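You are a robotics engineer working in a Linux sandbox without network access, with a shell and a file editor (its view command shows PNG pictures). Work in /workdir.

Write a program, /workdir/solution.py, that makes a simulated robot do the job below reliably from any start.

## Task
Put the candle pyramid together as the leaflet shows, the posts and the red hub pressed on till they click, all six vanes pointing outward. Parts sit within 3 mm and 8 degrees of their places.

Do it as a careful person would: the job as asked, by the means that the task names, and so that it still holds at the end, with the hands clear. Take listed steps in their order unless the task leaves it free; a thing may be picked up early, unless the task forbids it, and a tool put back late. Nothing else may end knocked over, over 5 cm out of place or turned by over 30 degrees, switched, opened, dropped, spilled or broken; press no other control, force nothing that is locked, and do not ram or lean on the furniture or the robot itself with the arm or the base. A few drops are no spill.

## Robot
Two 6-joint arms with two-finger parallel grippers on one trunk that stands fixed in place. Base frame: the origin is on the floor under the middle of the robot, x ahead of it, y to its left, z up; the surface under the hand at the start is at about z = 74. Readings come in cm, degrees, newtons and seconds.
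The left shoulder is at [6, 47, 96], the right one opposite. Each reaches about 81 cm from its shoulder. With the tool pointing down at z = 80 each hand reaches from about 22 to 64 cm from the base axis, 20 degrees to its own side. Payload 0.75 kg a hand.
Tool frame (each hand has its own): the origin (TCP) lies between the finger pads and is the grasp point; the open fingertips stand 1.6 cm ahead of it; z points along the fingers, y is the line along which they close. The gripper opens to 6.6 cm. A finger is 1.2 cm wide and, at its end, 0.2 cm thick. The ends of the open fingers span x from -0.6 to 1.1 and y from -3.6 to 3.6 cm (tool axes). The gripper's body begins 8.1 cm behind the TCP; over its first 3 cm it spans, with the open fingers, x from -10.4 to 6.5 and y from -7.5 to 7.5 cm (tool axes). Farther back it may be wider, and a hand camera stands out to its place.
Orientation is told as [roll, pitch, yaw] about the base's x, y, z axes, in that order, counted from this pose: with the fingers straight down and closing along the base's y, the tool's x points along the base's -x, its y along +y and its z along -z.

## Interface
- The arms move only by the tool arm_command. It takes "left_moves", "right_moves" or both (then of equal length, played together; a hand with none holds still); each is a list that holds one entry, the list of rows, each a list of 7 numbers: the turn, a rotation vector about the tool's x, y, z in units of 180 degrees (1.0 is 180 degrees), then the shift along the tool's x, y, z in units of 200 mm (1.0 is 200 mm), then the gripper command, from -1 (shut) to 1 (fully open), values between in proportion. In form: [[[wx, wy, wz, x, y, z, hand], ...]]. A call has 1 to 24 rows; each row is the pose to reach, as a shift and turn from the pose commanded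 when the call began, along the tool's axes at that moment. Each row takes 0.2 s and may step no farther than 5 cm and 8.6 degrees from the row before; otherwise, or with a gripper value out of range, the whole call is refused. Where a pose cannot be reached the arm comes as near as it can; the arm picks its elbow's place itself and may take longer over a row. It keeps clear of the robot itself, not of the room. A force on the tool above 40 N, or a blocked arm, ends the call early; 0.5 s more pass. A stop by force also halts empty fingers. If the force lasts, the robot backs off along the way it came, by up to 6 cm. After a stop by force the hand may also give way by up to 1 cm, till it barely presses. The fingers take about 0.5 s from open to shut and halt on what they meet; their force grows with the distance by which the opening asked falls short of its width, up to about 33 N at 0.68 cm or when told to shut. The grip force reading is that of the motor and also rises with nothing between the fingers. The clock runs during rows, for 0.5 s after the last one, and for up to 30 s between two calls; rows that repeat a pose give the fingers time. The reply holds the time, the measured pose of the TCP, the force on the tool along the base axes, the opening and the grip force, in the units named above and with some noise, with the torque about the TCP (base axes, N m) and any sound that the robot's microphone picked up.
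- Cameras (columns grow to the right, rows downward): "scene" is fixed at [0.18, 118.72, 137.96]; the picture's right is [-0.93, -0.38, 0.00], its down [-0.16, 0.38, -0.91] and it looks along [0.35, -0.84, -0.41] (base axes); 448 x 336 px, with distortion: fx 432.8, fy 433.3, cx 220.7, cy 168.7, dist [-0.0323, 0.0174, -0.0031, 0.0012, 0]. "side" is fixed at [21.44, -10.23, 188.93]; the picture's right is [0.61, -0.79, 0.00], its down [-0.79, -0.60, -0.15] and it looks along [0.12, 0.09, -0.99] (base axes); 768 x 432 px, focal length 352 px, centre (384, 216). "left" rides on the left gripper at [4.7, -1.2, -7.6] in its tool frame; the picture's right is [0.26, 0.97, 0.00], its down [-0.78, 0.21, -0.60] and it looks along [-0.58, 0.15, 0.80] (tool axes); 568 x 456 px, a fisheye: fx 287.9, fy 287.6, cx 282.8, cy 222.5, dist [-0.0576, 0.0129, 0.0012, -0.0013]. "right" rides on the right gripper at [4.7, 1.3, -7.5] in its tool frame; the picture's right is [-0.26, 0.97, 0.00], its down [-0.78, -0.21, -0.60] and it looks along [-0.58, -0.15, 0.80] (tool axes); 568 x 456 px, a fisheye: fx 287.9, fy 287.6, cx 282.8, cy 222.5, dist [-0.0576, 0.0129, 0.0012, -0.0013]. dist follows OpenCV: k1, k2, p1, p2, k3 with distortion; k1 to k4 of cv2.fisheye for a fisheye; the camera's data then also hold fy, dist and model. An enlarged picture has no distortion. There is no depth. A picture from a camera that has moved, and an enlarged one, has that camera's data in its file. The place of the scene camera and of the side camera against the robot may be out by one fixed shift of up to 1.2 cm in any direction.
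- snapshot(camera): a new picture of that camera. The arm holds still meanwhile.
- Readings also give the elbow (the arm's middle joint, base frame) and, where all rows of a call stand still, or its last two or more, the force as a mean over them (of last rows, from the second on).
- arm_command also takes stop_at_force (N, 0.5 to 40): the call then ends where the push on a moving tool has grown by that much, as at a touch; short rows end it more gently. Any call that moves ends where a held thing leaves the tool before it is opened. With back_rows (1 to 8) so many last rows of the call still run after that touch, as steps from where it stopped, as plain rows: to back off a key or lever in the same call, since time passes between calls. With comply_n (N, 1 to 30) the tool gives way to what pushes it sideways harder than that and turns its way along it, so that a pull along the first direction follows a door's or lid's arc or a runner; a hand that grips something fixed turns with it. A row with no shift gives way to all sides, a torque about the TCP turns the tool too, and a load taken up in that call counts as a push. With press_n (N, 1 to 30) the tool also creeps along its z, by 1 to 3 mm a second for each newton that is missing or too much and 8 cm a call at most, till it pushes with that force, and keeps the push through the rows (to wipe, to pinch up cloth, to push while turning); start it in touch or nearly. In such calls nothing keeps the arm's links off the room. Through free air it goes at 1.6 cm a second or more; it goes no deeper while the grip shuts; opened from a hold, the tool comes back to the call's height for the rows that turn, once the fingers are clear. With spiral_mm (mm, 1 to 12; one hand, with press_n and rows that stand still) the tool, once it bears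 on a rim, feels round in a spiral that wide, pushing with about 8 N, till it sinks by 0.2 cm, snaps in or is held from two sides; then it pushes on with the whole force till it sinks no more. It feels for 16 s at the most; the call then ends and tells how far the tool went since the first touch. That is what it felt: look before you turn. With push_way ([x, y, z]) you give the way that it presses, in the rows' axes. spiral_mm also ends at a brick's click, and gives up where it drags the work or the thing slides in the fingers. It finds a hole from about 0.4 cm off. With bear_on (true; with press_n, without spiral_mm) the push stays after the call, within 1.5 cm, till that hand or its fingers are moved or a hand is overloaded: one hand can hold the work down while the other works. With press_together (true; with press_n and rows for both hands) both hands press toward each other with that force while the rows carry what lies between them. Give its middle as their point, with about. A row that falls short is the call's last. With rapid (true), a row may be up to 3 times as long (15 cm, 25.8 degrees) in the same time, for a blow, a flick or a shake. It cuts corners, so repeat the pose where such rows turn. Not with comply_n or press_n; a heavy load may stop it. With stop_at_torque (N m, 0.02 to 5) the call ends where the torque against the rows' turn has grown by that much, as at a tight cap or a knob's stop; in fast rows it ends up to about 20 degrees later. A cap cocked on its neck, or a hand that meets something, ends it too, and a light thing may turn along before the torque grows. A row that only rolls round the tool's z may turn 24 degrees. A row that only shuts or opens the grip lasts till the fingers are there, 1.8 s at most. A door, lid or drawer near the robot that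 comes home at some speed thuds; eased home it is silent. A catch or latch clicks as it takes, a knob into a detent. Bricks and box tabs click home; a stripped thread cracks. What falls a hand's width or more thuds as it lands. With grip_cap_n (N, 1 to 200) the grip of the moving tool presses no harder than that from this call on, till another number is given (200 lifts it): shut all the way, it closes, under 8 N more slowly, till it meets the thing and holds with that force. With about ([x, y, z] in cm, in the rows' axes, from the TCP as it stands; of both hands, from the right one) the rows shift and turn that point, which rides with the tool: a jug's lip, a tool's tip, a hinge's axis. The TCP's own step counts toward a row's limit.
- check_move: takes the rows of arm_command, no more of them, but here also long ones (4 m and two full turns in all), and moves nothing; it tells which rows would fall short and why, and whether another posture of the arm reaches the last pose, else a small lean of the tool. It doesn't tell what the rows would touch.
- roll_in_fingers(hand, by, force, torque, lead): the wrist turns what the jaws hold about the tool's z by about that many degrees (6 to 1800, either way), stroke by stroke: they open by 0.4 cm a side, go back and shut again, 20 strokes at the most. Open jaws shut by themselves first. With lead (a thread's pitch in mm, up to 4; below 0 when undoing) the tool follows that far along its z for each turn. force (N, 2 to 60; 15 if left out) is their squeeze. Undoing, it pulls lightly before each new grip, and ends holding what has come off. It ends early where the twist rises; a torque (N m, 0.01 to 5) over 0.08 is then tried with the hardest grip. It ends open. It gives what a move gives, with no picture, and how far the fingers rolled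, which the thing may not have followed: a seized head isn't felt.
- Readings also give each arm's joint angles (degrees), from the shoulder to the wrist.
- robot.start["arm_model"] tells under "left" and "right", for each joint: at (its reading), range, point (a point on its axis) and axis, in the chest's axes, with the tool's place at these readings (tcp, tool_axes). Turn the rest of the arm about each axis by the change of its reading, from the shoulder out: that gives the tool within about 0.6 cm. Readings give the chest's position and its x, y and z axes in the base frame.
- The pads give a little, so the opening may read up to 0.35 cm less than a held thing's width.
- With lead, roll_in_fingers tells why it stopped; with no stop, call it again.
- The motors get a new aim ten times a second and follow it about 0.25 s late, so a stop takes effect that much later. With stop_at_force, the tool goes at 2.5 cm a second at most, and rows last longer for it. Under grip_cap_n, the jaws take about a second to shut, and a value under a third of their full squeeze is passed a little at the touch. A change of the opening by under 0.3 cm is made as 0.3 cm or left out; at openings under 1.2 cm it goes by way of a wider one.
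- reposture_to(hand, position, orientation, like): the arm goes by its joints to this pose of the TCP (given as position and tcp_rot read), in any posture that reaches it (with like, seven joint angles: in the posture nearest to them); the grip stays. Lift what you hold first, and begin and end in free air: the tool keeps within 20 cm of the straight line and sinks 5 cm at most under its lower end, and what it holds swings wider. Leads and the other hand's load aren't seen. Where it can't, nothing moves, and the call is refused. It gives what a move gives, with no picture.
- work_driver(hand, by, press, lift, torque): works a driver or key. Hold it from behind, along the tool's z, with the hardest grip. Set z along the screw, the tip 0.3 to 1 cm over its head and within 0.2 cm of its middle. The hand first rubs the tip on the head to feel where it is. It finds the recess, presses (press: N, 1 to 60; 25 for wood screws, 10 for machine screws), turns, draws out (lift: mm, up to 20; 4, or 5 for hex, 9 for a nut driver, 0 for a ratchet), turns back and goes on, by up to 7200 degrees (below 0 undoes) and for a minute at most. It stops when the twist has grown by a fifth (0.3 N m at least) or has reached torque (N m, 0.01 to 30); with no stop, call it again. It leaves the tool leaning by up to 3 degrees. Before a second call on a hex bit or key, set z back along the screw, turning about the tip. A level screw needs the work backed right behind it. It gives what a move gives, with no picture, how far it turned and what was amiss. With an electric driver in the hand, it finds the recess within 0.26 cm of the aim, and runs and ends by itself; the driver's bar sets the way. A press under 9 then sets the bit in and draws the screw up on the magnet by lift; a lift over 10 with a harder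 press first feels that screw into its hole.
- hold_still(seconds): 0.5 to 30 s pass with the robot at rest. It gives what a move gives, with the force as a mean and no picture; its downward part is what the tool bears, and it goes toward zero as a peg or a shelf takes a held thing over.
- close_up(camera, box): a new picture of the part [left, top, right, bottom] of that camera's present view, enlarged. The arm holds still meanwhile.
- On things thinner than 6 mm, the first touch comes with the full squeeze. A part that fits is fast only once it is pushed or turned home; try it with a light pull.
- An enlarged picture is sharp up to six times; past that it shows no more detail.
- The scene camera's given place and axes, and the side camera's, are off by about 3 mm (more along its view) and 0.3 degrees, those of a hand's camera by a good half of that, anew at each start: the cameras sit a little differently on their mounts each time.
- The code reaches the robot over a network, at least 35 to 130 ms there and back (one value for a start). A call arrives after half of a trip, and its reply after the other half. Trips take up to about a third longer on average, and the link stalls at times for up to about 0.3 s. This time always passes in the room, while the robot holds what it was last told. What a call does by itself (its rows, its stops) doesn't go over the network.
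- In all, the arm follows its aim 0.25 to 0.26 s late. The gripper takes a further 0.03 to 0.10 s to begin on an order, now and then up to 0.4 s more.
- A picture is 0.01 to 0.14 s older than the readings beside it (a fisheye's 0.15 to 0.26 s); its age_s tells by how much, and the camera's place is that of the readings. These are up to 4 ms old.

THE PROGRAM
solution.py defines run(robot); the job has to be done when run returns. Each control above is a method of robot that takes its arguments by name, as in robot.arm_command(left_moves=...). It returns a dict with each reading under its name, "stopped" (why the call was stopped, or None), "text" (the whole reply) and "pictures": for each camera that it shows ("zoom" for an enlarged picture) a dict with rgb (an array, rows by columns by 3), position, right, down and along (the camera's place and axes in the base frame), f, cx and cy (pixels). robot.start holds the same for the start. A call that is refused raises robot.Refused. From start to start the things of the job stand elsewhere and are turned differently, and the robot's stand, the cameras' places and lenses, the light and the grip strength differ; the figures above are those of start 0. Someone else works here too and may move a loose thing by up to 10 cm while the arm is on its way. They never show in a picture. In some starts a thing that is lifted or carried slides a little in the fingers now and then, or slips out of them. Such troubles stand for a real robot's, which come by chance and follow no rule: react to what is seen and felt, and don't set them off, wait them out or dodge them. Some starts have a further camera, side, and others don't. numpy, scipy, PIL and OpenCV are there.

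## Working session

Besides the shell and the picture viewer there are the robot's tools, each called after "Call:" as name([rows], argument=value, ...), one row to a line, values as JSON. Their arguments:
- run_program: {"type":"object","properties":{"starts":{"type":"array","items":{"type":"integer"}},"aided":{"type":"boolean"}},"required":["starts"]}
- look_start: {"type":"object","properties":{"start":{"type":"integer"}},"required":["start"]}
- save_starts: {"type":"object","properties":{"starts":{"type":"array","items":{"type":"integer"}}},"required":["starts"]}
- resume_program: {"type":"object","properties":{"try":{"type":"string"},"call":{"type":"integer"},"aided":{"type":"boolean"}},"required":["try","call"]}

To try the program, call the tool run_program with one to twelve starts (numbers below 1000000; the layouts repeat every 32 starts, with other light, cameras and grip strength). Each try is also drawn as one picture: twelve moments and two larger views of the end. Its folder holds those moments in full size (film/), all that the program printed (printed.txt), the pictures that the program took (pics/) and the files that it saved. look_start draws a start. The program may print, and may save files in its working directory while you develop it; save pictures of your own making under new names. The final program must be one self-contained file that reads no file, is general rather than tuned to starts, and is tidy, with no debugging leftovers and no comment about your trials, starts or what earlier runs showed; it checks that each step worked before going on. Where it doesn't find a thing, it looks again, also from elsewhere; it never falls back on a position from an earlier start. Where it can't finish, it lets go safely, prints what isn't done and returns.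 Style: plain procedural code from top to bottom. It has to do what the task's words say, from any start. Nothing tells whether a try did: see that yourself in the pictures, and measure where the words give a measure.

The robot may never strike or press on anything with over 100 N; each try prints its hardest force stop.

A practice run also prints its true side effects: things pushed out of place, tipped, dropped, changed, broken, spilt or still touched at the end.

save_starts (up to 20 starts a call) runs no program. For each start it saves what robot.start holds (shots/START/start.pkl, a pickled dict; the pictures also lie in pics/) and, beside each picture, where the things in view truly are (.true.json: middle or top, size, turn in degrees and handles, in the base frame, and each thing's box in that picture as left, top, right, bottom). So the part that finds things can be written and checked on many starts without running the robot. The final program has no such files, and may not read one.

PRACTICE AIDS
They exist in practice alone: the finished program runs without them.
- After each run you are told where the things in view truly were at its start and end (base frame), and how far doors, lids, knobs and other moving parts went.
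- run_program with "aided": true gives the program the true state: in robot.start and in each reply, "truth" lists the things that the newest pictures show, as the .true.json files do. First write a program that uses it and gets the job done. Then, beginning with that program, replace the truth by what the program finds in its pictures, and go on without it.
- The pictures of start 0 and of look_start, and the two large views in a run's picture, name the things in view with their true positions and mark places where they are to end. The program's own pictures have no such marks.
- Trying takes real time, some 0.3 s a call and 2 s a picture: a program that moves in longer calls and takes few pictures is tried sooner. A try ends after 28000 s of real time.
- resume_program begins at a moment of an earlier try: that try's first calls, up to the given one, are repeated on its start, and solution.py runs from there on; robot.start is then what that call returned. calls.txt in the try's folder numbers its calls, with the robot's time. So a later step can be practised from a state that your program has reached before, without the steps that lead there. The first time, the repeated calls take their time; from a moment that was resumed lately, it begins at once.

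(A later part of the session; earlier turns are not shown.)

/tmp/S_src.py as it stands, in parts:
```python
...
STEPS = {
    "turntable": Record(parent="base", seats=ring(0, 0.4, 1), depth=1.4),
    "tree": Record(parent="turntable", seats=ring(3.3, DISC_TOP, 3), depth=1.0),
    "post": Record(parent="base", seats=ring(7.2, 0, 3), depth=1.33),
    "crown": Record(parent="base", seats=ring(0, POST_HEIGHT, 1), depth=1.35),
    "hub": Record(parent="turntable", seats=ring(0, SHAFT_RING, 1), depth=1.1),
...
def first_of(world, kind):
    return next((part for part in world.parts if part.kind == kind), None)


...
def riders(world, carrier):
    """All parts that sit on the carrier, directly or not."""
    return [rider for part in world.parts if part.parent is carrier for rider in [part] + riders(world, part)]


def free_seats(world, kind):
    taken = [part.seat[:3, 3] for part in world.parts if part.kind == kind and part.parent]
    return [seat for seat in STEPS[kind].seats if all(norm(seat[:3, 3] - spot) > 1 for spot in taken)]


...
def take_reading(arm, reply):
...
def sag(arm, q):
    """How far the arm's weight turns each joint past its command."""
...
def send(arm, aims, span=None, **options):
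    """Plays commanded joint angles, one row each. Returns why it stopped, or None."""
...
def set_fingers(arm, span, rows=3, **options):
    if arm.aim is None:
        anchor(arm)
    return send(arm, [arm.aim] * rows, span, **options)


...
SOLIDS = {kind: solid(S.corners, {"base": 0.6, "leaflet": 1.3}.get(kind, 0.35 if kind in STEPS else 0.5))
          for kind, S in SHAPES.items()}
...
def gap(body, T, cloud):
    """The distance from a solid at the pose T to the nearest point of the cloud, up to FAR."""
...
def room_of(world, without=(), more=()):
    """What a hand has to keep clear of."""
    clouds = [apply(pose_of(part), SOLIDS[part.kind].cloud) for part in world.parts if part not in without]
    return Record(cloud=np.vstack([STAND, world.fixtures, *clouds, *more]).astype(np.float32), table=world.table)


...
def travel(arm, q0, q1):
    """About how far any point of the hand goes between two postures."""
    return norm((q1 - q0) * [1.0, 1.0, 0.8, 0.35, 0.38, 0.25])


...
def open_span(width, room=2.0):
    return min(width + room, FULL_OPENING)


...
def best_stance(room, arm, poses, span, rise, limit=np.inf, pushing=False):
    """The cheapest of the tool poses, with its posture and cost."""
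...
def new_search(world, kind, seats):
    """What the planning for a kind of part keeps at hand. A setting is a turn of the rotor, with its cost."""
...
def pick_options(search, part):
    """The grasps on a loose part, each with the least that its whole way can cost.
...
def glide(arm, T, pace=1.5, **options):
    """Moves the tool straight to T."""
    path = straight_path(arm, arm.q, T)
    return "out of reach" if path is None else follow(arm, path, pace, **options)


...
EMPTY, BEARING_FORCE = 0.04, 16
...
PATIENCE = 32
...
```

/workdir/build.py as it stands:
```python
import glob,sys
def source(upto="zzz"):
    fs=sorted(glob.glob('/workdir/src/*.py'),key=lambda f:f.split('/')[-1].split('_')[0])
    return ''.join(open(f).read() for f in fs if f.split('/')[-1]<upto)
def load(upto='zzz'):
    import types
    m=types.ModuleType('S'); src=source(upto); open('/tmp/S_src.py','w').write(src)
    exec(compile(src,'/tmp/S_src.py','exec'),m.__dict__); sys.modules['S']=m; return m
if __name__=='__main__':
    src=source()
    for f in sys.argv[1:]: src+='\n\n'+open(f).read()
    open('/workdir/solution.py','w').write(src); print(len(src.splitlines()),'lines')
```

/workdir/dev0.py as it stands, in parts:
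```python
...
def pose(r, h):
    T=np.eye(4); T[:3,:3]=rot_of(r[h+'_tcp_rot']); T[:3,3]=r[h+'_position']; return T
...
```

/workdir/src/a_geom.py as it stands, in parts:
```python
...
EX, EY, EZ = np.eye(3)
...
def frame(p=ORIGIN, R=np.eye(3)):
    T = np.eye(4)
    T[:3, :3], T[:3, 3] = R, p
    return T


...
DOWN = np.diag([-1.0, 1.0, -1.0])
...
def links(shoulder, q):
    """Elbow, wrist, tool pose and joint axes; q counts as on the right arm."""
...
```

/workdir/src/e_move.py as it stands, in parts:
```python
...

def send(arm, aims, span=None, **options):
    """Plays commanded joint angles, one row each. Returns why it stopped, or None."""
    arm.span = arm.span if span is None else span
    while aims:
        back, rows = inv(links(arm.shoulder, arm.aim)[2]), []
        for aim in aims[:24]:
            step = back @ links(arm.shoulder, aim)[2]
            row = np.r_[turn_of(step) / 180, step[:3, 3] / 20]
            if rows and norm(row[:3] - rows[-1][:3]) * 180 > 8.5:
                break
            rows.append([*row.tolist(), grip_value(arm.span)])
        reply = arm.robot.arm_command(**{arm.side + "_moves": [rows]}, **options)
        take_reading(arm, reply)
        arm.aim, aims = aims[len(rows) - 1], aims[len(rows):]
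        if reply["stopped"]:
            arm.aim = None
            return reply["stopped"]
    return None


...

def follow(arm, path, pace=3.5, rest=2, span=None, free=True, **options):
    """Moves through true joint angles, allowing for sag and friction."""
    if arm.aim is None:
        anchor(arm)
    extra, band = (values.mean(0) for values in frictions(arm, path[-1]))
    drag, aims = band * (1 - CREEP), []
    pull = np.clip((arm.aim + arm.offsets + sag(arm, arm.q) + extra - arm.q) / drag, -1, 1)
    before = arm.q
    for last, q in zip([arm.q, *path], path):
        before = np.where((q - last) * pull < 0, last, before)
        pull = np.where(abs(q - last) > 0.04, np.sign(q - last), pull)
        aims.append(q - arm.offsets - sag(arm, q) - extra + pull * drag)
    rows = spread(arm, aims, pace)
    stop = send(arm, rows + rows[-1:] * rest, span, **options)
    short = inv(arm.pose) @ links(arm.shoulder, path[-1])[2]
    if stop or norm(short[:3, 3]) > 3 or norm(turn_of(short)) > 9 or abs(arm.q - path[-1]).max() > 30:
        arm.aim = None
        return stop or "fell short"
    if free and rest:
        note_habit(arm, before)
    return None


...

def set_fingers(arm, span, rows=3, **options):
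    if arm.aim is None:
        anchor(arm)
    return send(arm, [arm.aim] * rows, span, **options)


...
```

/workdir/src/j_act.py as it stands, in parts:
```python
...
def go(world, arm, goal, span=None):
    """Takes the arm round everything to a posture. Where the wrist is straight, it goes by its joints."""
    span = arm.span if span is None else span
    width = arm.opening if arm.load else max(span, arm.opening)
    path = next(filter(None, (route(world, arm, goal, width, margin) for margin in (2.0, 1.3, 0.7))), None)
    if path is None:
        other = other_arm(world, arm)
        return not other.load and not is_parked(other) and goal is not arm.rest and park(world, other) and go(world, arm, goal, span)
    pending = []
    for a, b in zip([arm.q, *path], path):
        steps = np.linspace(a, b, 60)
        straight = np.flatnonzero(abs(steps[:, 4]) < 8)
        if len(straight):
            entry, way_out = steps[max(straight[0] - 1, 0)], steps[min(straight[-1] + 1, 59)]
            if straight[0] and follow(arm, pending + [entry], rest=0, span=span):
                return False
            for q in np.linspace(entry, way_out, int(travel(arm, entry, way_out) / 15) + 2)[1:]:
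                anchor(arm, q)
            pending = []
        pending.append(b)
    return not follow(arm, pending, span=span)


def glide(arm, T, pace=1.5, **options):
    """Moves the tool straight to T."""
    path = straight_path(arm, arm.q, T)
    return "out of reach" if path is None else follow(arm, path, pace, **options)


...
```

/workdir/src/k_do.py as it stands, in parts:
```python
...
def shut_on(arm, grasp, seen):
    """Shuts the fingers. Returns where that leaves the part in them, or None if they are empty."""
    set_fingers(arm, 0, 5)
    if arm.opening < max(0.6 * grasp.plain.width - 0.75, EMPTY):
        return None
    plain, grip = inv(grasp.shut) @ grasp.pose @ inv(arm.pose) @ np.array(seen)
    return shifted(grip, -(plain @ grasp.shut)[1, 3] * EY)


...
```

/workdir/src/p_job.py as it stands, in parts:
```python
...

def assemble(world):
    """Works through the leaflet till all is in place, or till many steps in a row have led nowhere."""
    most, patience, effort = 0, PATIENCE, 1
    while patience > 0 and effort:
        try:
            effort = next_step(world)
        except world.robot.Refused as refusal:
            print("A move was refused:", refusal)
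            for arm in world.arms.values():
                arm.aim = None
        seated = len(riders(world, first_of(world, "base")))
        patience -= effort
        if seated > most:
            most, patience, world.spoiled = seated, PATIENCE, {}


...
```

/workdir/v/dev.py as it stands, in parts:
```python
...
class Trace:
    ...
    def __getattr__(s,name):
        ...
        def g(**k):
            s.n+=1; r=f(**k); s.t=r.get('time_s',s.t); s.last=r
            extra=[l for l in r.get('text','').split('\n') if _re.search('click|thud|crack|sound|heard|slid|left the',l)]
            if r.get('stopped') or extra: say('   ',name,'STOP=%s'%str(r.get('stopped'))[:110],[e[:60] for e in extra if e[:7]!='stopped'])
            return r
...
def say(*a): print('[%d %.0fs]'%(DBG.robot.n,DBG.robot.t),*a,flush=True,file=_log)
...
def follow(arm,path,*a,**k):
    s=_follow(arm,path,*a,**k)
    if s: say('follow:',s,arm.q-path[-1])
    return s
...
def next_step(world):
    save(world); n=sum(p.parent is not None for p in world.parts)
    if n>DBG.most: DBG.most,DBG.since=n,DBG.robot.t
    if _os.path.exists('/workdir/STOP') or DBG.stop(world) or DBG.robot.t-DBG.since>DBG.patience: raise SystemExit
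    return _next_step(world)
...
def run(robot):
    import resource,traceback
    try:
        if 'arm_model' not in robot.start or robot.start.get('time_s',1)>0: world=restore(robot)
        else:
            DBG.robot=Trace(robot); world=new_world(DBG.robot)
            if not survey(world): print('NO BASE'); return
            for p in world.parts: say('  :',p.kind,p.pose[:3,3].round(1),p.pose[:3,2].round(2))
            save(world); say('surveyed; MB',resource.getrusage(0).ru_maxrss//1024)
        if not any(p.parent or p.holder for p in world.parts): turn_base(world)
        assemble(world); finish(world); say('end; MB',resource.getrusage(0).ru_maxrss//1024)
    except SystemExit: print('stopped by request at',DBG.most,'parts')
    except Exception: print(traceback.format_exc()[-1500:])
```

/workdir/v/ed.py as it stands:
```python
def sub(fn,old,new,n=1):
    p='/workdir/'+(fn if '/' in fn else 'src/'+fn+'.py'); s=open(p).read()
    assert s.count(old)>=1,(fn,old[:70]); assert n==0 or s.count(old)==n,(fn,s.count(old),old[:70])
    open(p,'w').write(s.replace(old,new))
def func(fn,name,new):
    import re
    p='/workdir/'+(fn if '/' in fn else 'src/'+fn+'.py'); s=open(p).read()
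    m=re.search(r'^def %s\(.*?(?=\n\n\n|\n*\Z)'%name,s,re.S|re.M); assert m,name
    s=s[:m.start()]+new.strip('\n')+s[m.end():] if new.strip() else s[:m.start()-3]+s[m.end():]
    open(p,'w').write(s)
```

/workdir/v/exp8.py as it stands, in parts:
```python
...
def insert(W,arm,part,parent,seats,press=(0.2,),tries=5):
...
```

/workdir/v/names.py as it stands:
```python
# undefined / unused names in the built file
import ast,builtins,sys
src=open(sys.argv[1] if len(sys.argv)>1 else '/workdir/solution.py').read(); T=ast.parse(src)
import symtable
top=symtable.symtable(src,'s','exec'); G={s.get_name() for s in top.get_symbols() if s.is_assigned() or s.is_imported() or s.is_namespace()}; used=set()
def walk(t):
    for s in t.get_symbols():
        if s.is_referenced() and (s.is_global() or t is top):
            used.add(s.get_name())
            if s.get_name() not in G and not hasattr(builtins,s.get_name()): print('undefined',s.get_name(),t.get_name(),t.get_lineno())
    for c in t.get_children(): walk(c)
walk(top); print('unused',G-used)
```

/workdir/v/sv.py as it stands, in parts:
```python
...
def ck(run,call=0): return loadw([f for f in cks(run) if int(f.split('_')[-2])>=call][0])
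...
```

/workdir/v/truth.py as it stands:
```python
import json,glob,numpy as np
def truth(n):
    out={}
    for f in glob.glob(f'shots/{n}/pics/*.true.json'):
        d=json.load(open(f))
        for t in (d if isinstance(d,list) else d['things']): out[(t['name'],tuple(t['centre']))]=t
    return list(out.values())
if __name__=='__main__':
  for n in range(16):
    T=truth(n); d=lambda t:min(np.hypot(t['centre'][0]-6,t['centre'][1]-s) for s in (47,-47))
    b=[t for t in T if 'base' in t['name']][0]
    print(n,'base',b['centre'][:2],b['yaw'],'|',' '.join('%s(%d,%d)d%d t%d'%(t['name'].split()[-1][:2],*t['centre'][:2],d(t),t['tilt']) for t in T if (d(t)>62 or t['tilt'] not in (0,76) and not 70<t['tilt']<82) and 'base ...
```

View /workdir/v/b.png

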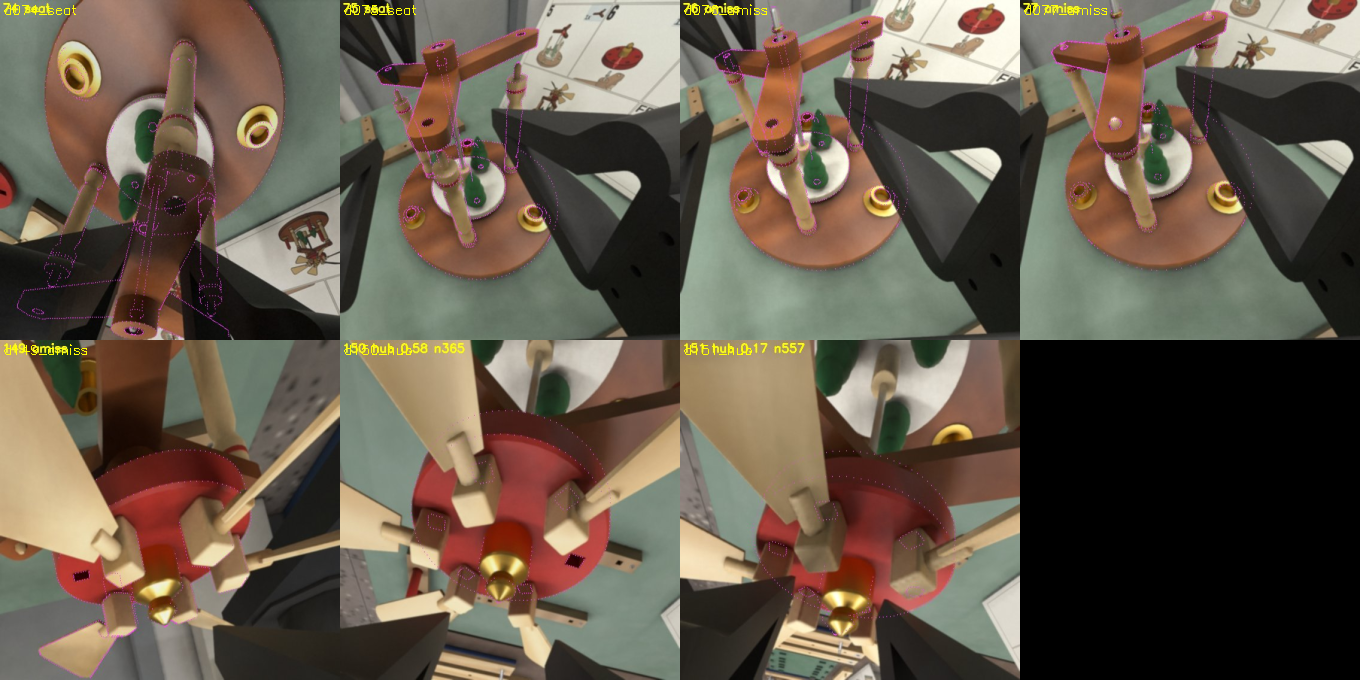

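```bash
cd /workdir; python3 - <<'E'
import re,glob,collections
D=collections.defaultdict(list)
for f in glob.glob('runs/031_*/log.txt'):
    w=None
    for l in open(f):
        m=re.search(r'== (\w+) cost \S+ pick by 0 (\w+) tilt \d+ w\S+/(\S+)',l)
        if m: w=(m[1],m[3]); side=m[2]
        m=re.search(r'pick (\w+) True open \[(\S+), (\S+)\]',l)
        if m: D[w].append(float(m[2] if side=='left' else m[3])); 
        m=re.search(r'== (\w+) cost \S+ pass by 0 w(\S+)',l)
        if m: w=(m[1],m[2],'pass'); side='left' if side=='right' else 'right'
        m=re.search(r'hand_over (\w+) (\w+) open \[(\S+), (\S+)\]',l)
        if m and m[2]=='True': D[w].append(float(m[3] if side=='left' else m[4]))
        elif m: side='left' if side=='right' else 'right'
for k in sorted(D): v=sorted(D[k]); print(k,len(v),v[:3],v[len(v)//2],v[-4:])
E
```

```text
('candle', '1.4') 27 [1.01, 1.04, 1.09] 1.24 [1.27, 1.27, 1.28, 1.28]
('candle', '1.4', 'pass') 8 [1.17, 1.18, 1.21] 1.25 [1.25, 1.26, 1.26, 1.26]
('crown', '2.4') 9 [2.07, 2.08, 2.08] 2.08 [2.09, 2.09, 2.09, 2.1]
('hub', '2.2') 9 [2.02, 2.04, 2.04] 2.05 [2.05, 2.05, 2.06, 2.07]
('post', '1.6') 22 [1.09, 1.12, 1.12] 1.33 [1.34, 1.34, 1.36, 1.36]
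('post', '1.6', 'pass') 1 [1.22] 1.22 [1.22]
('post', '1.8') 8 [1.34, 1.4, 1.4] 1.61 [1.61, 1.64, 1.64, 1.64]
('post', '1.8', 'pass') 2 [1.43, 1.64] 1.64 [1.43, 1.64]
('tree', '1.7') 8 [1.3, 1.53, 1.54] 1.56 [1.56, 1.57, 1.61, 1.62]
('tree', '2.3') 27 [1.87, 1.89, 1.89] 2.15 [2.21, 2.22, 2.24, 2.24]
('turntable', '0.5') 12 [0.13, 0.14, 0.35] 0.38 [0.38, 0.38, 0.4, 0.4]
('vane', '0.2') 22 [0.07, 0.08, 0.08] 0.09 [0.1, 0.1, 0.1, 0.15]
('vane', '0.2', 'pass') 10 [0.07, 0.08, 0.08] 0.08 [0.08, 0.08, 0.08, 0.1]
('vane', '0.7') 2 [0.57, 0.57] 0.57 [0.57, 0.57]
('vane', '0.7', 'pass') 2 [0.57, 0.57] 0.57 [0.57, 0.57]
('vane', '1.2') 21 [1.07, 1.08, 1.08] 1.08 [1.09, 1.1, 1.1, 1.12]
('vane', '1.2', 'pass') 32 [1.07, 1.08, 1.08] 1.09 [1.11, 1.11, 1.12, 1.14]
('vane', '3.2') 5 [3.15, 3.15, 3.15] 3.15 [3.15, 3.15, 3.16, 3.16]
('vane', '4.2') 1 [4.06] 4.06 [4.06]
```

```bash
cd /workdir; cat > /tmp/e.py <<'E'
import sys; sys.path.insert(0,'/workdir/v')
from ed import *
func('e_move','anchor','''
def command(arm, control, **arguments):
    """Calls a control that moves the arm, and takes its readings. Returns why it stopped or was refused, or None."""
    try:
        take_reading(arm, control(**arguments))
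    except arm.robot.Refused as refusal:
        return f"refused: {refusal}"
    return arm.reply["stopped"]


def anchor(arm, q=None):
    """Gives the arm a command in absolute terms, so that the commanded pose is known. Returns why it stopped, or None."""
    q = arm.q if q is None else q
    aim = q - arm.offsets - sag(arm, q)
    T = links(arm.shoulder, aim)[2]
    angles = Rotation.from_matrix(T[:3, :3] @ DOWN).as_euler("xyz", degrees=True)
    stop = command(arm, arm.robot.reposture_to, hand=arm.side, position=T[:3, 3].tolist(), orientation=angles.tolist(),
                   like=np.insert(aim * arm.signs, 2, 0.0).tolist())
    arm.aim = arm.q - arm.offsets - sag(arm, arm.q) if stop else aim
    return stop
''')
sub('e_move','''        reply = arm.robot.arm_command(**{arm.side + "_moves": [rows]}, **options)
        take_reading(arm, reply)
        arm.aim, aims = aims[len(rows) - 1], aims[len(rows):]
        if reply["stopped"]:
            arm.aim = None
            return reply["stopped"]
''','''        stop = command(arm, arm.robot.arm_command, **{arm.side + "_moves": [rows]})
        arm.aim, aims = None if stop else aims[len(rows) - 1], aims[len(rows):]
        if stop:
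            return stop
''')
sub('e_move','def send(arm, aims, span=None, **options):','def send(arm, aims, span=None):')
sub('e_move','def follow(arm, path, pace=3.5, rest=2, span=None, free=True, **options):','def follow(arm, path, pace=3.5, rest=2, span=None, free=True):')
sub('e_move','rows[-1:] * rest, span, **options)','rows[-1:] * rest, span)')
sub('e_move','def set_fingers(arm, span, rows=3, **options):','def set_fingers(arm, span, rows):')
sub('e_move','[arm.aim] * rows, span, **options)','[arm.aim] * rows, span)')
sub('j_act','def glide(arm, T, pace=1.5, **options):','def glide(arm, T, pace, free=True):')
sub('j_act','follow(arm, path, pace, **options)','follow(arm, path, pace, free=free)')
sub('j_act','''            for q in np.linspace(entry, way_out, int(travel(arm, entry, way_out) / 15) + 2)[1:]:
                anchor(arm, q)
''','''            if any(anchor(arm, q) for q in np.linspace(entry, way_out, int(travel(arm, entry, way_out) / 15) + 2)[1:]):
                return False
''')
sub('k_do','''in them, or None if they are empty."""''','''in them, or None if they hold nothing of its width."""''')
sub('k_do','''    if arm.opening < max(0.6 * grasp.plain.width - 0.75, EMPTY):''','''    if not max(0.6 * grasp.plain.width - 0.75, EMPTY) <= arm.opening < grasp.plain.width + 0.5:''')
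func('p_job','assemble','''
def assemble(world):
    """Works through the leaflet till all is in place, or till many steps in a row have led nowhere."""
    most, patience, effort = 0, PATIENCE, 1
    while patience > 0 and effort:
        effort = next_step(world)
        seated = len(riders(world, first_of(world, "base")))
        patience -= effort
        if seated > most:
            most, patience, world.spoiled = seated, PATIENCE, {}
''')
sub('v/dev.py',"s.n+=1; r=f(**k); s.t","""s.n+=1
            try: r=f(**k)
            except s.Refused as e: say('    REFUSED',name,str(e)[:150]); raise
            s.t""")
E
python3 /tmp/e.py; python3 v/names.py; grep -n "glide(\|set_fingers(" src/*.py | cut -c1-170; cat > v/t20.py <<'E'
# can loose trees be picked wherever they stand?
from sv import *
def pickable(s,p):
    best=np.inf
    for o in sorted(pick_options(s,p),key=lambda o:o.bound-o.least):
        if not np.isfinite(o.bound): break
        c=best_stance(o.room,o.arm,frame(o.higher*EZ)@o.tools,open_span(o.width),3).cost
        if c<np.inf: return c+o.effort
    return best
if __name__=='__main__':
  ims=[]
  for n in map(int,sys.argv[1:]):
    W=ck(f'031_start{n}'); rng=np.random.default_rng(n); base=W.parts[0]; t=first_of(W,'turntable'); trees=[p for p in W.parts if p.kind=='tree']
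    start=room_of(W,trees).cloud; t.parent,t.seat=base,STEPS['turntable'].seats[0]; W.parts=[p for p in W.parts if p not in trees[1:]]; p=trees[0]; T0=time.time()
    s=new_search(W,'tree',free_seats(W,'tree')); res=[]
    while len(res)<60:
        T=frame([rng.uniform(W.mat[0][0]+1.5,min(W.mat[0][0]+38,65)),rng.uniform(base.pose[1,3]-3,W.mat[1][1]-3),W.table+1])
        if gap(SOLIDS['tree'],T,start)<0.4: continue
        p.pose=T; res.append((*T[:2,3],pickable(s,p)))
    res=np.array(res); print(n,'mat',W.mat[0],'base',base.pose[:2,3].round(),'posts',[q.pose[:2,3].round() for q in W.parts if q.kind=='post'][1],'fail',res[np.isinf(res[:,2]),:2].round().tolist(),'%.0fs'%(time.time()-T0),flush=True)
E
./py v/t20.py 0 1 2 3 4 5 & ./py v/t20.py 6 7 8 9 10 11; wait
```

```text
undefined patch restore 2482
unused {'MEETING_SPOTS', 'run', 'on_level'}
src/e_move.py:231:def set_fingers(arm, span, rows):
src/j_act.py:33:def glide(arm, T, pace, free=True):
src/k_do.py:36:        if glide(arm, backed(goal, back), 0.8 + back / 3) or not back and settle(arm, goal[:3, 3]) > 0.7:
src/k_do.py:37:            glide(arm, backed(arm.pose, BACK / 2), 1.0, free=False)
src/k_do.py:44:    set_fingers(arm, 0, 5)
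src/k_do.py:57:    set_fingers(arm, open_span(max(arm.opening, 0.3), 1.4), 4)
src/k_do.py:59:        if glide(arm, backed(arm.pose, back), 1.0) != "out of reach":
src/k_do.py:83:    glide(arm, shifted(arm.pose, 3.5 * EZ), 1.0, free=False)
src/l_place.py:82:    return glide(part.holder, goal @ frame(height * EZ) @ inv(part.grip), 0.7, free=free)
src/l_place.py:141:            glide(arm, shifted(arm.pose, HOVER[kind] * EZ), 0.7, free=False)
src/l_place.py:222:    set_fingers(arm, 0, 5)
src/o_mend.py:93:            if not go(world, arm, nearest_posture(arm, shifted(tools[k], 4 * EZ), q[k])) or glide(arm, tools[k], 1.0, free=False):
src/o_mend.py:119:        set_fingers(arm, 0, 5)
0 mat [ 24.9 -44.1] base [46.  4.] posts [36. 36.] fail [] 3s
6 mat [ 20.1 -54.9] base [43. -6.] posts [31. 21.] fail [] 5s
1 mat [ 24.6 -49.2] base [47. -2.] posts [35. 26.] fail [] 2s
2 mat [ 25.2 -54. ] base [53. -8.] posts [36. 21.] fail [] 2s
7 mat [ 24.  -49.2] base [42. -2.] posts [35. 26.] fail [] 2s
3 mat [ 30.  -59.1] base [ 55. -11.] posts [41. 27.] fail [] 2s
8 mat [ 19.8 -54. ] base [41. -7.] posts [30. 26.] fail [] 3s
9 mat [ 29.7 -44.4] base [45.  2.] posts [41. 36.] fail [] 3s
4 mat [ 19.8 -54.3] base [42. -5.] posts [30. 21.] fail [] 5s
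10 mat [ 25.2 -48.9] base [50.  0.] posts [36. 32.] fail [] 3s
5 mat [ 24.6 -44.7] base [48.  3.] posts [36. 36.] fail [] 3s
11 mat [ 20.4 -54.9] base [42. -8.] posts [31. 20.] fail [] 6s
```

```bash
cd /workdir && ls src && wc -l src/*.py && python3 build.py v/dev.py && python3 v/names.py && tar czf /tmp/bak/src_$(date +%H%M).tgz src v/*.py
```

```text
__pycache__
a2_paint.py
a_geom.py
b_shape.py
c_fit.py
d_parts.py
e_move.py
f_calib.py
g_room.py
h2_ways.py
h_plan.py
i2_find.py
i_see.py
j_act.py
k_do.py
l_place.py
n_survey.py
o_mend.py
p_job.py
    35 src/a2_paint.py
   152 src/a_geom.py
   148 src/b_shape.py
   166 src/c_fit.py
   121 src/d_parts.py
   268 src/e_move.py
    45 src/f_calib.py
   154 src/g_room.py
   150 src/h2_ways.py
   120 src/h_plan.py
   174 src/i2_find.py
   115 src/i_see.py
    83 src/j_act.py
   110 src/k_do.py
   234 src/l_place.py
   155 src/n_survey.py
   130 src/o_mend.py
   108 src/p_job.py
  2468 total
2602 lines
undefined patch restore 2530
unused {'on_level', 'MEETING_SPOTS', 'run'}
```

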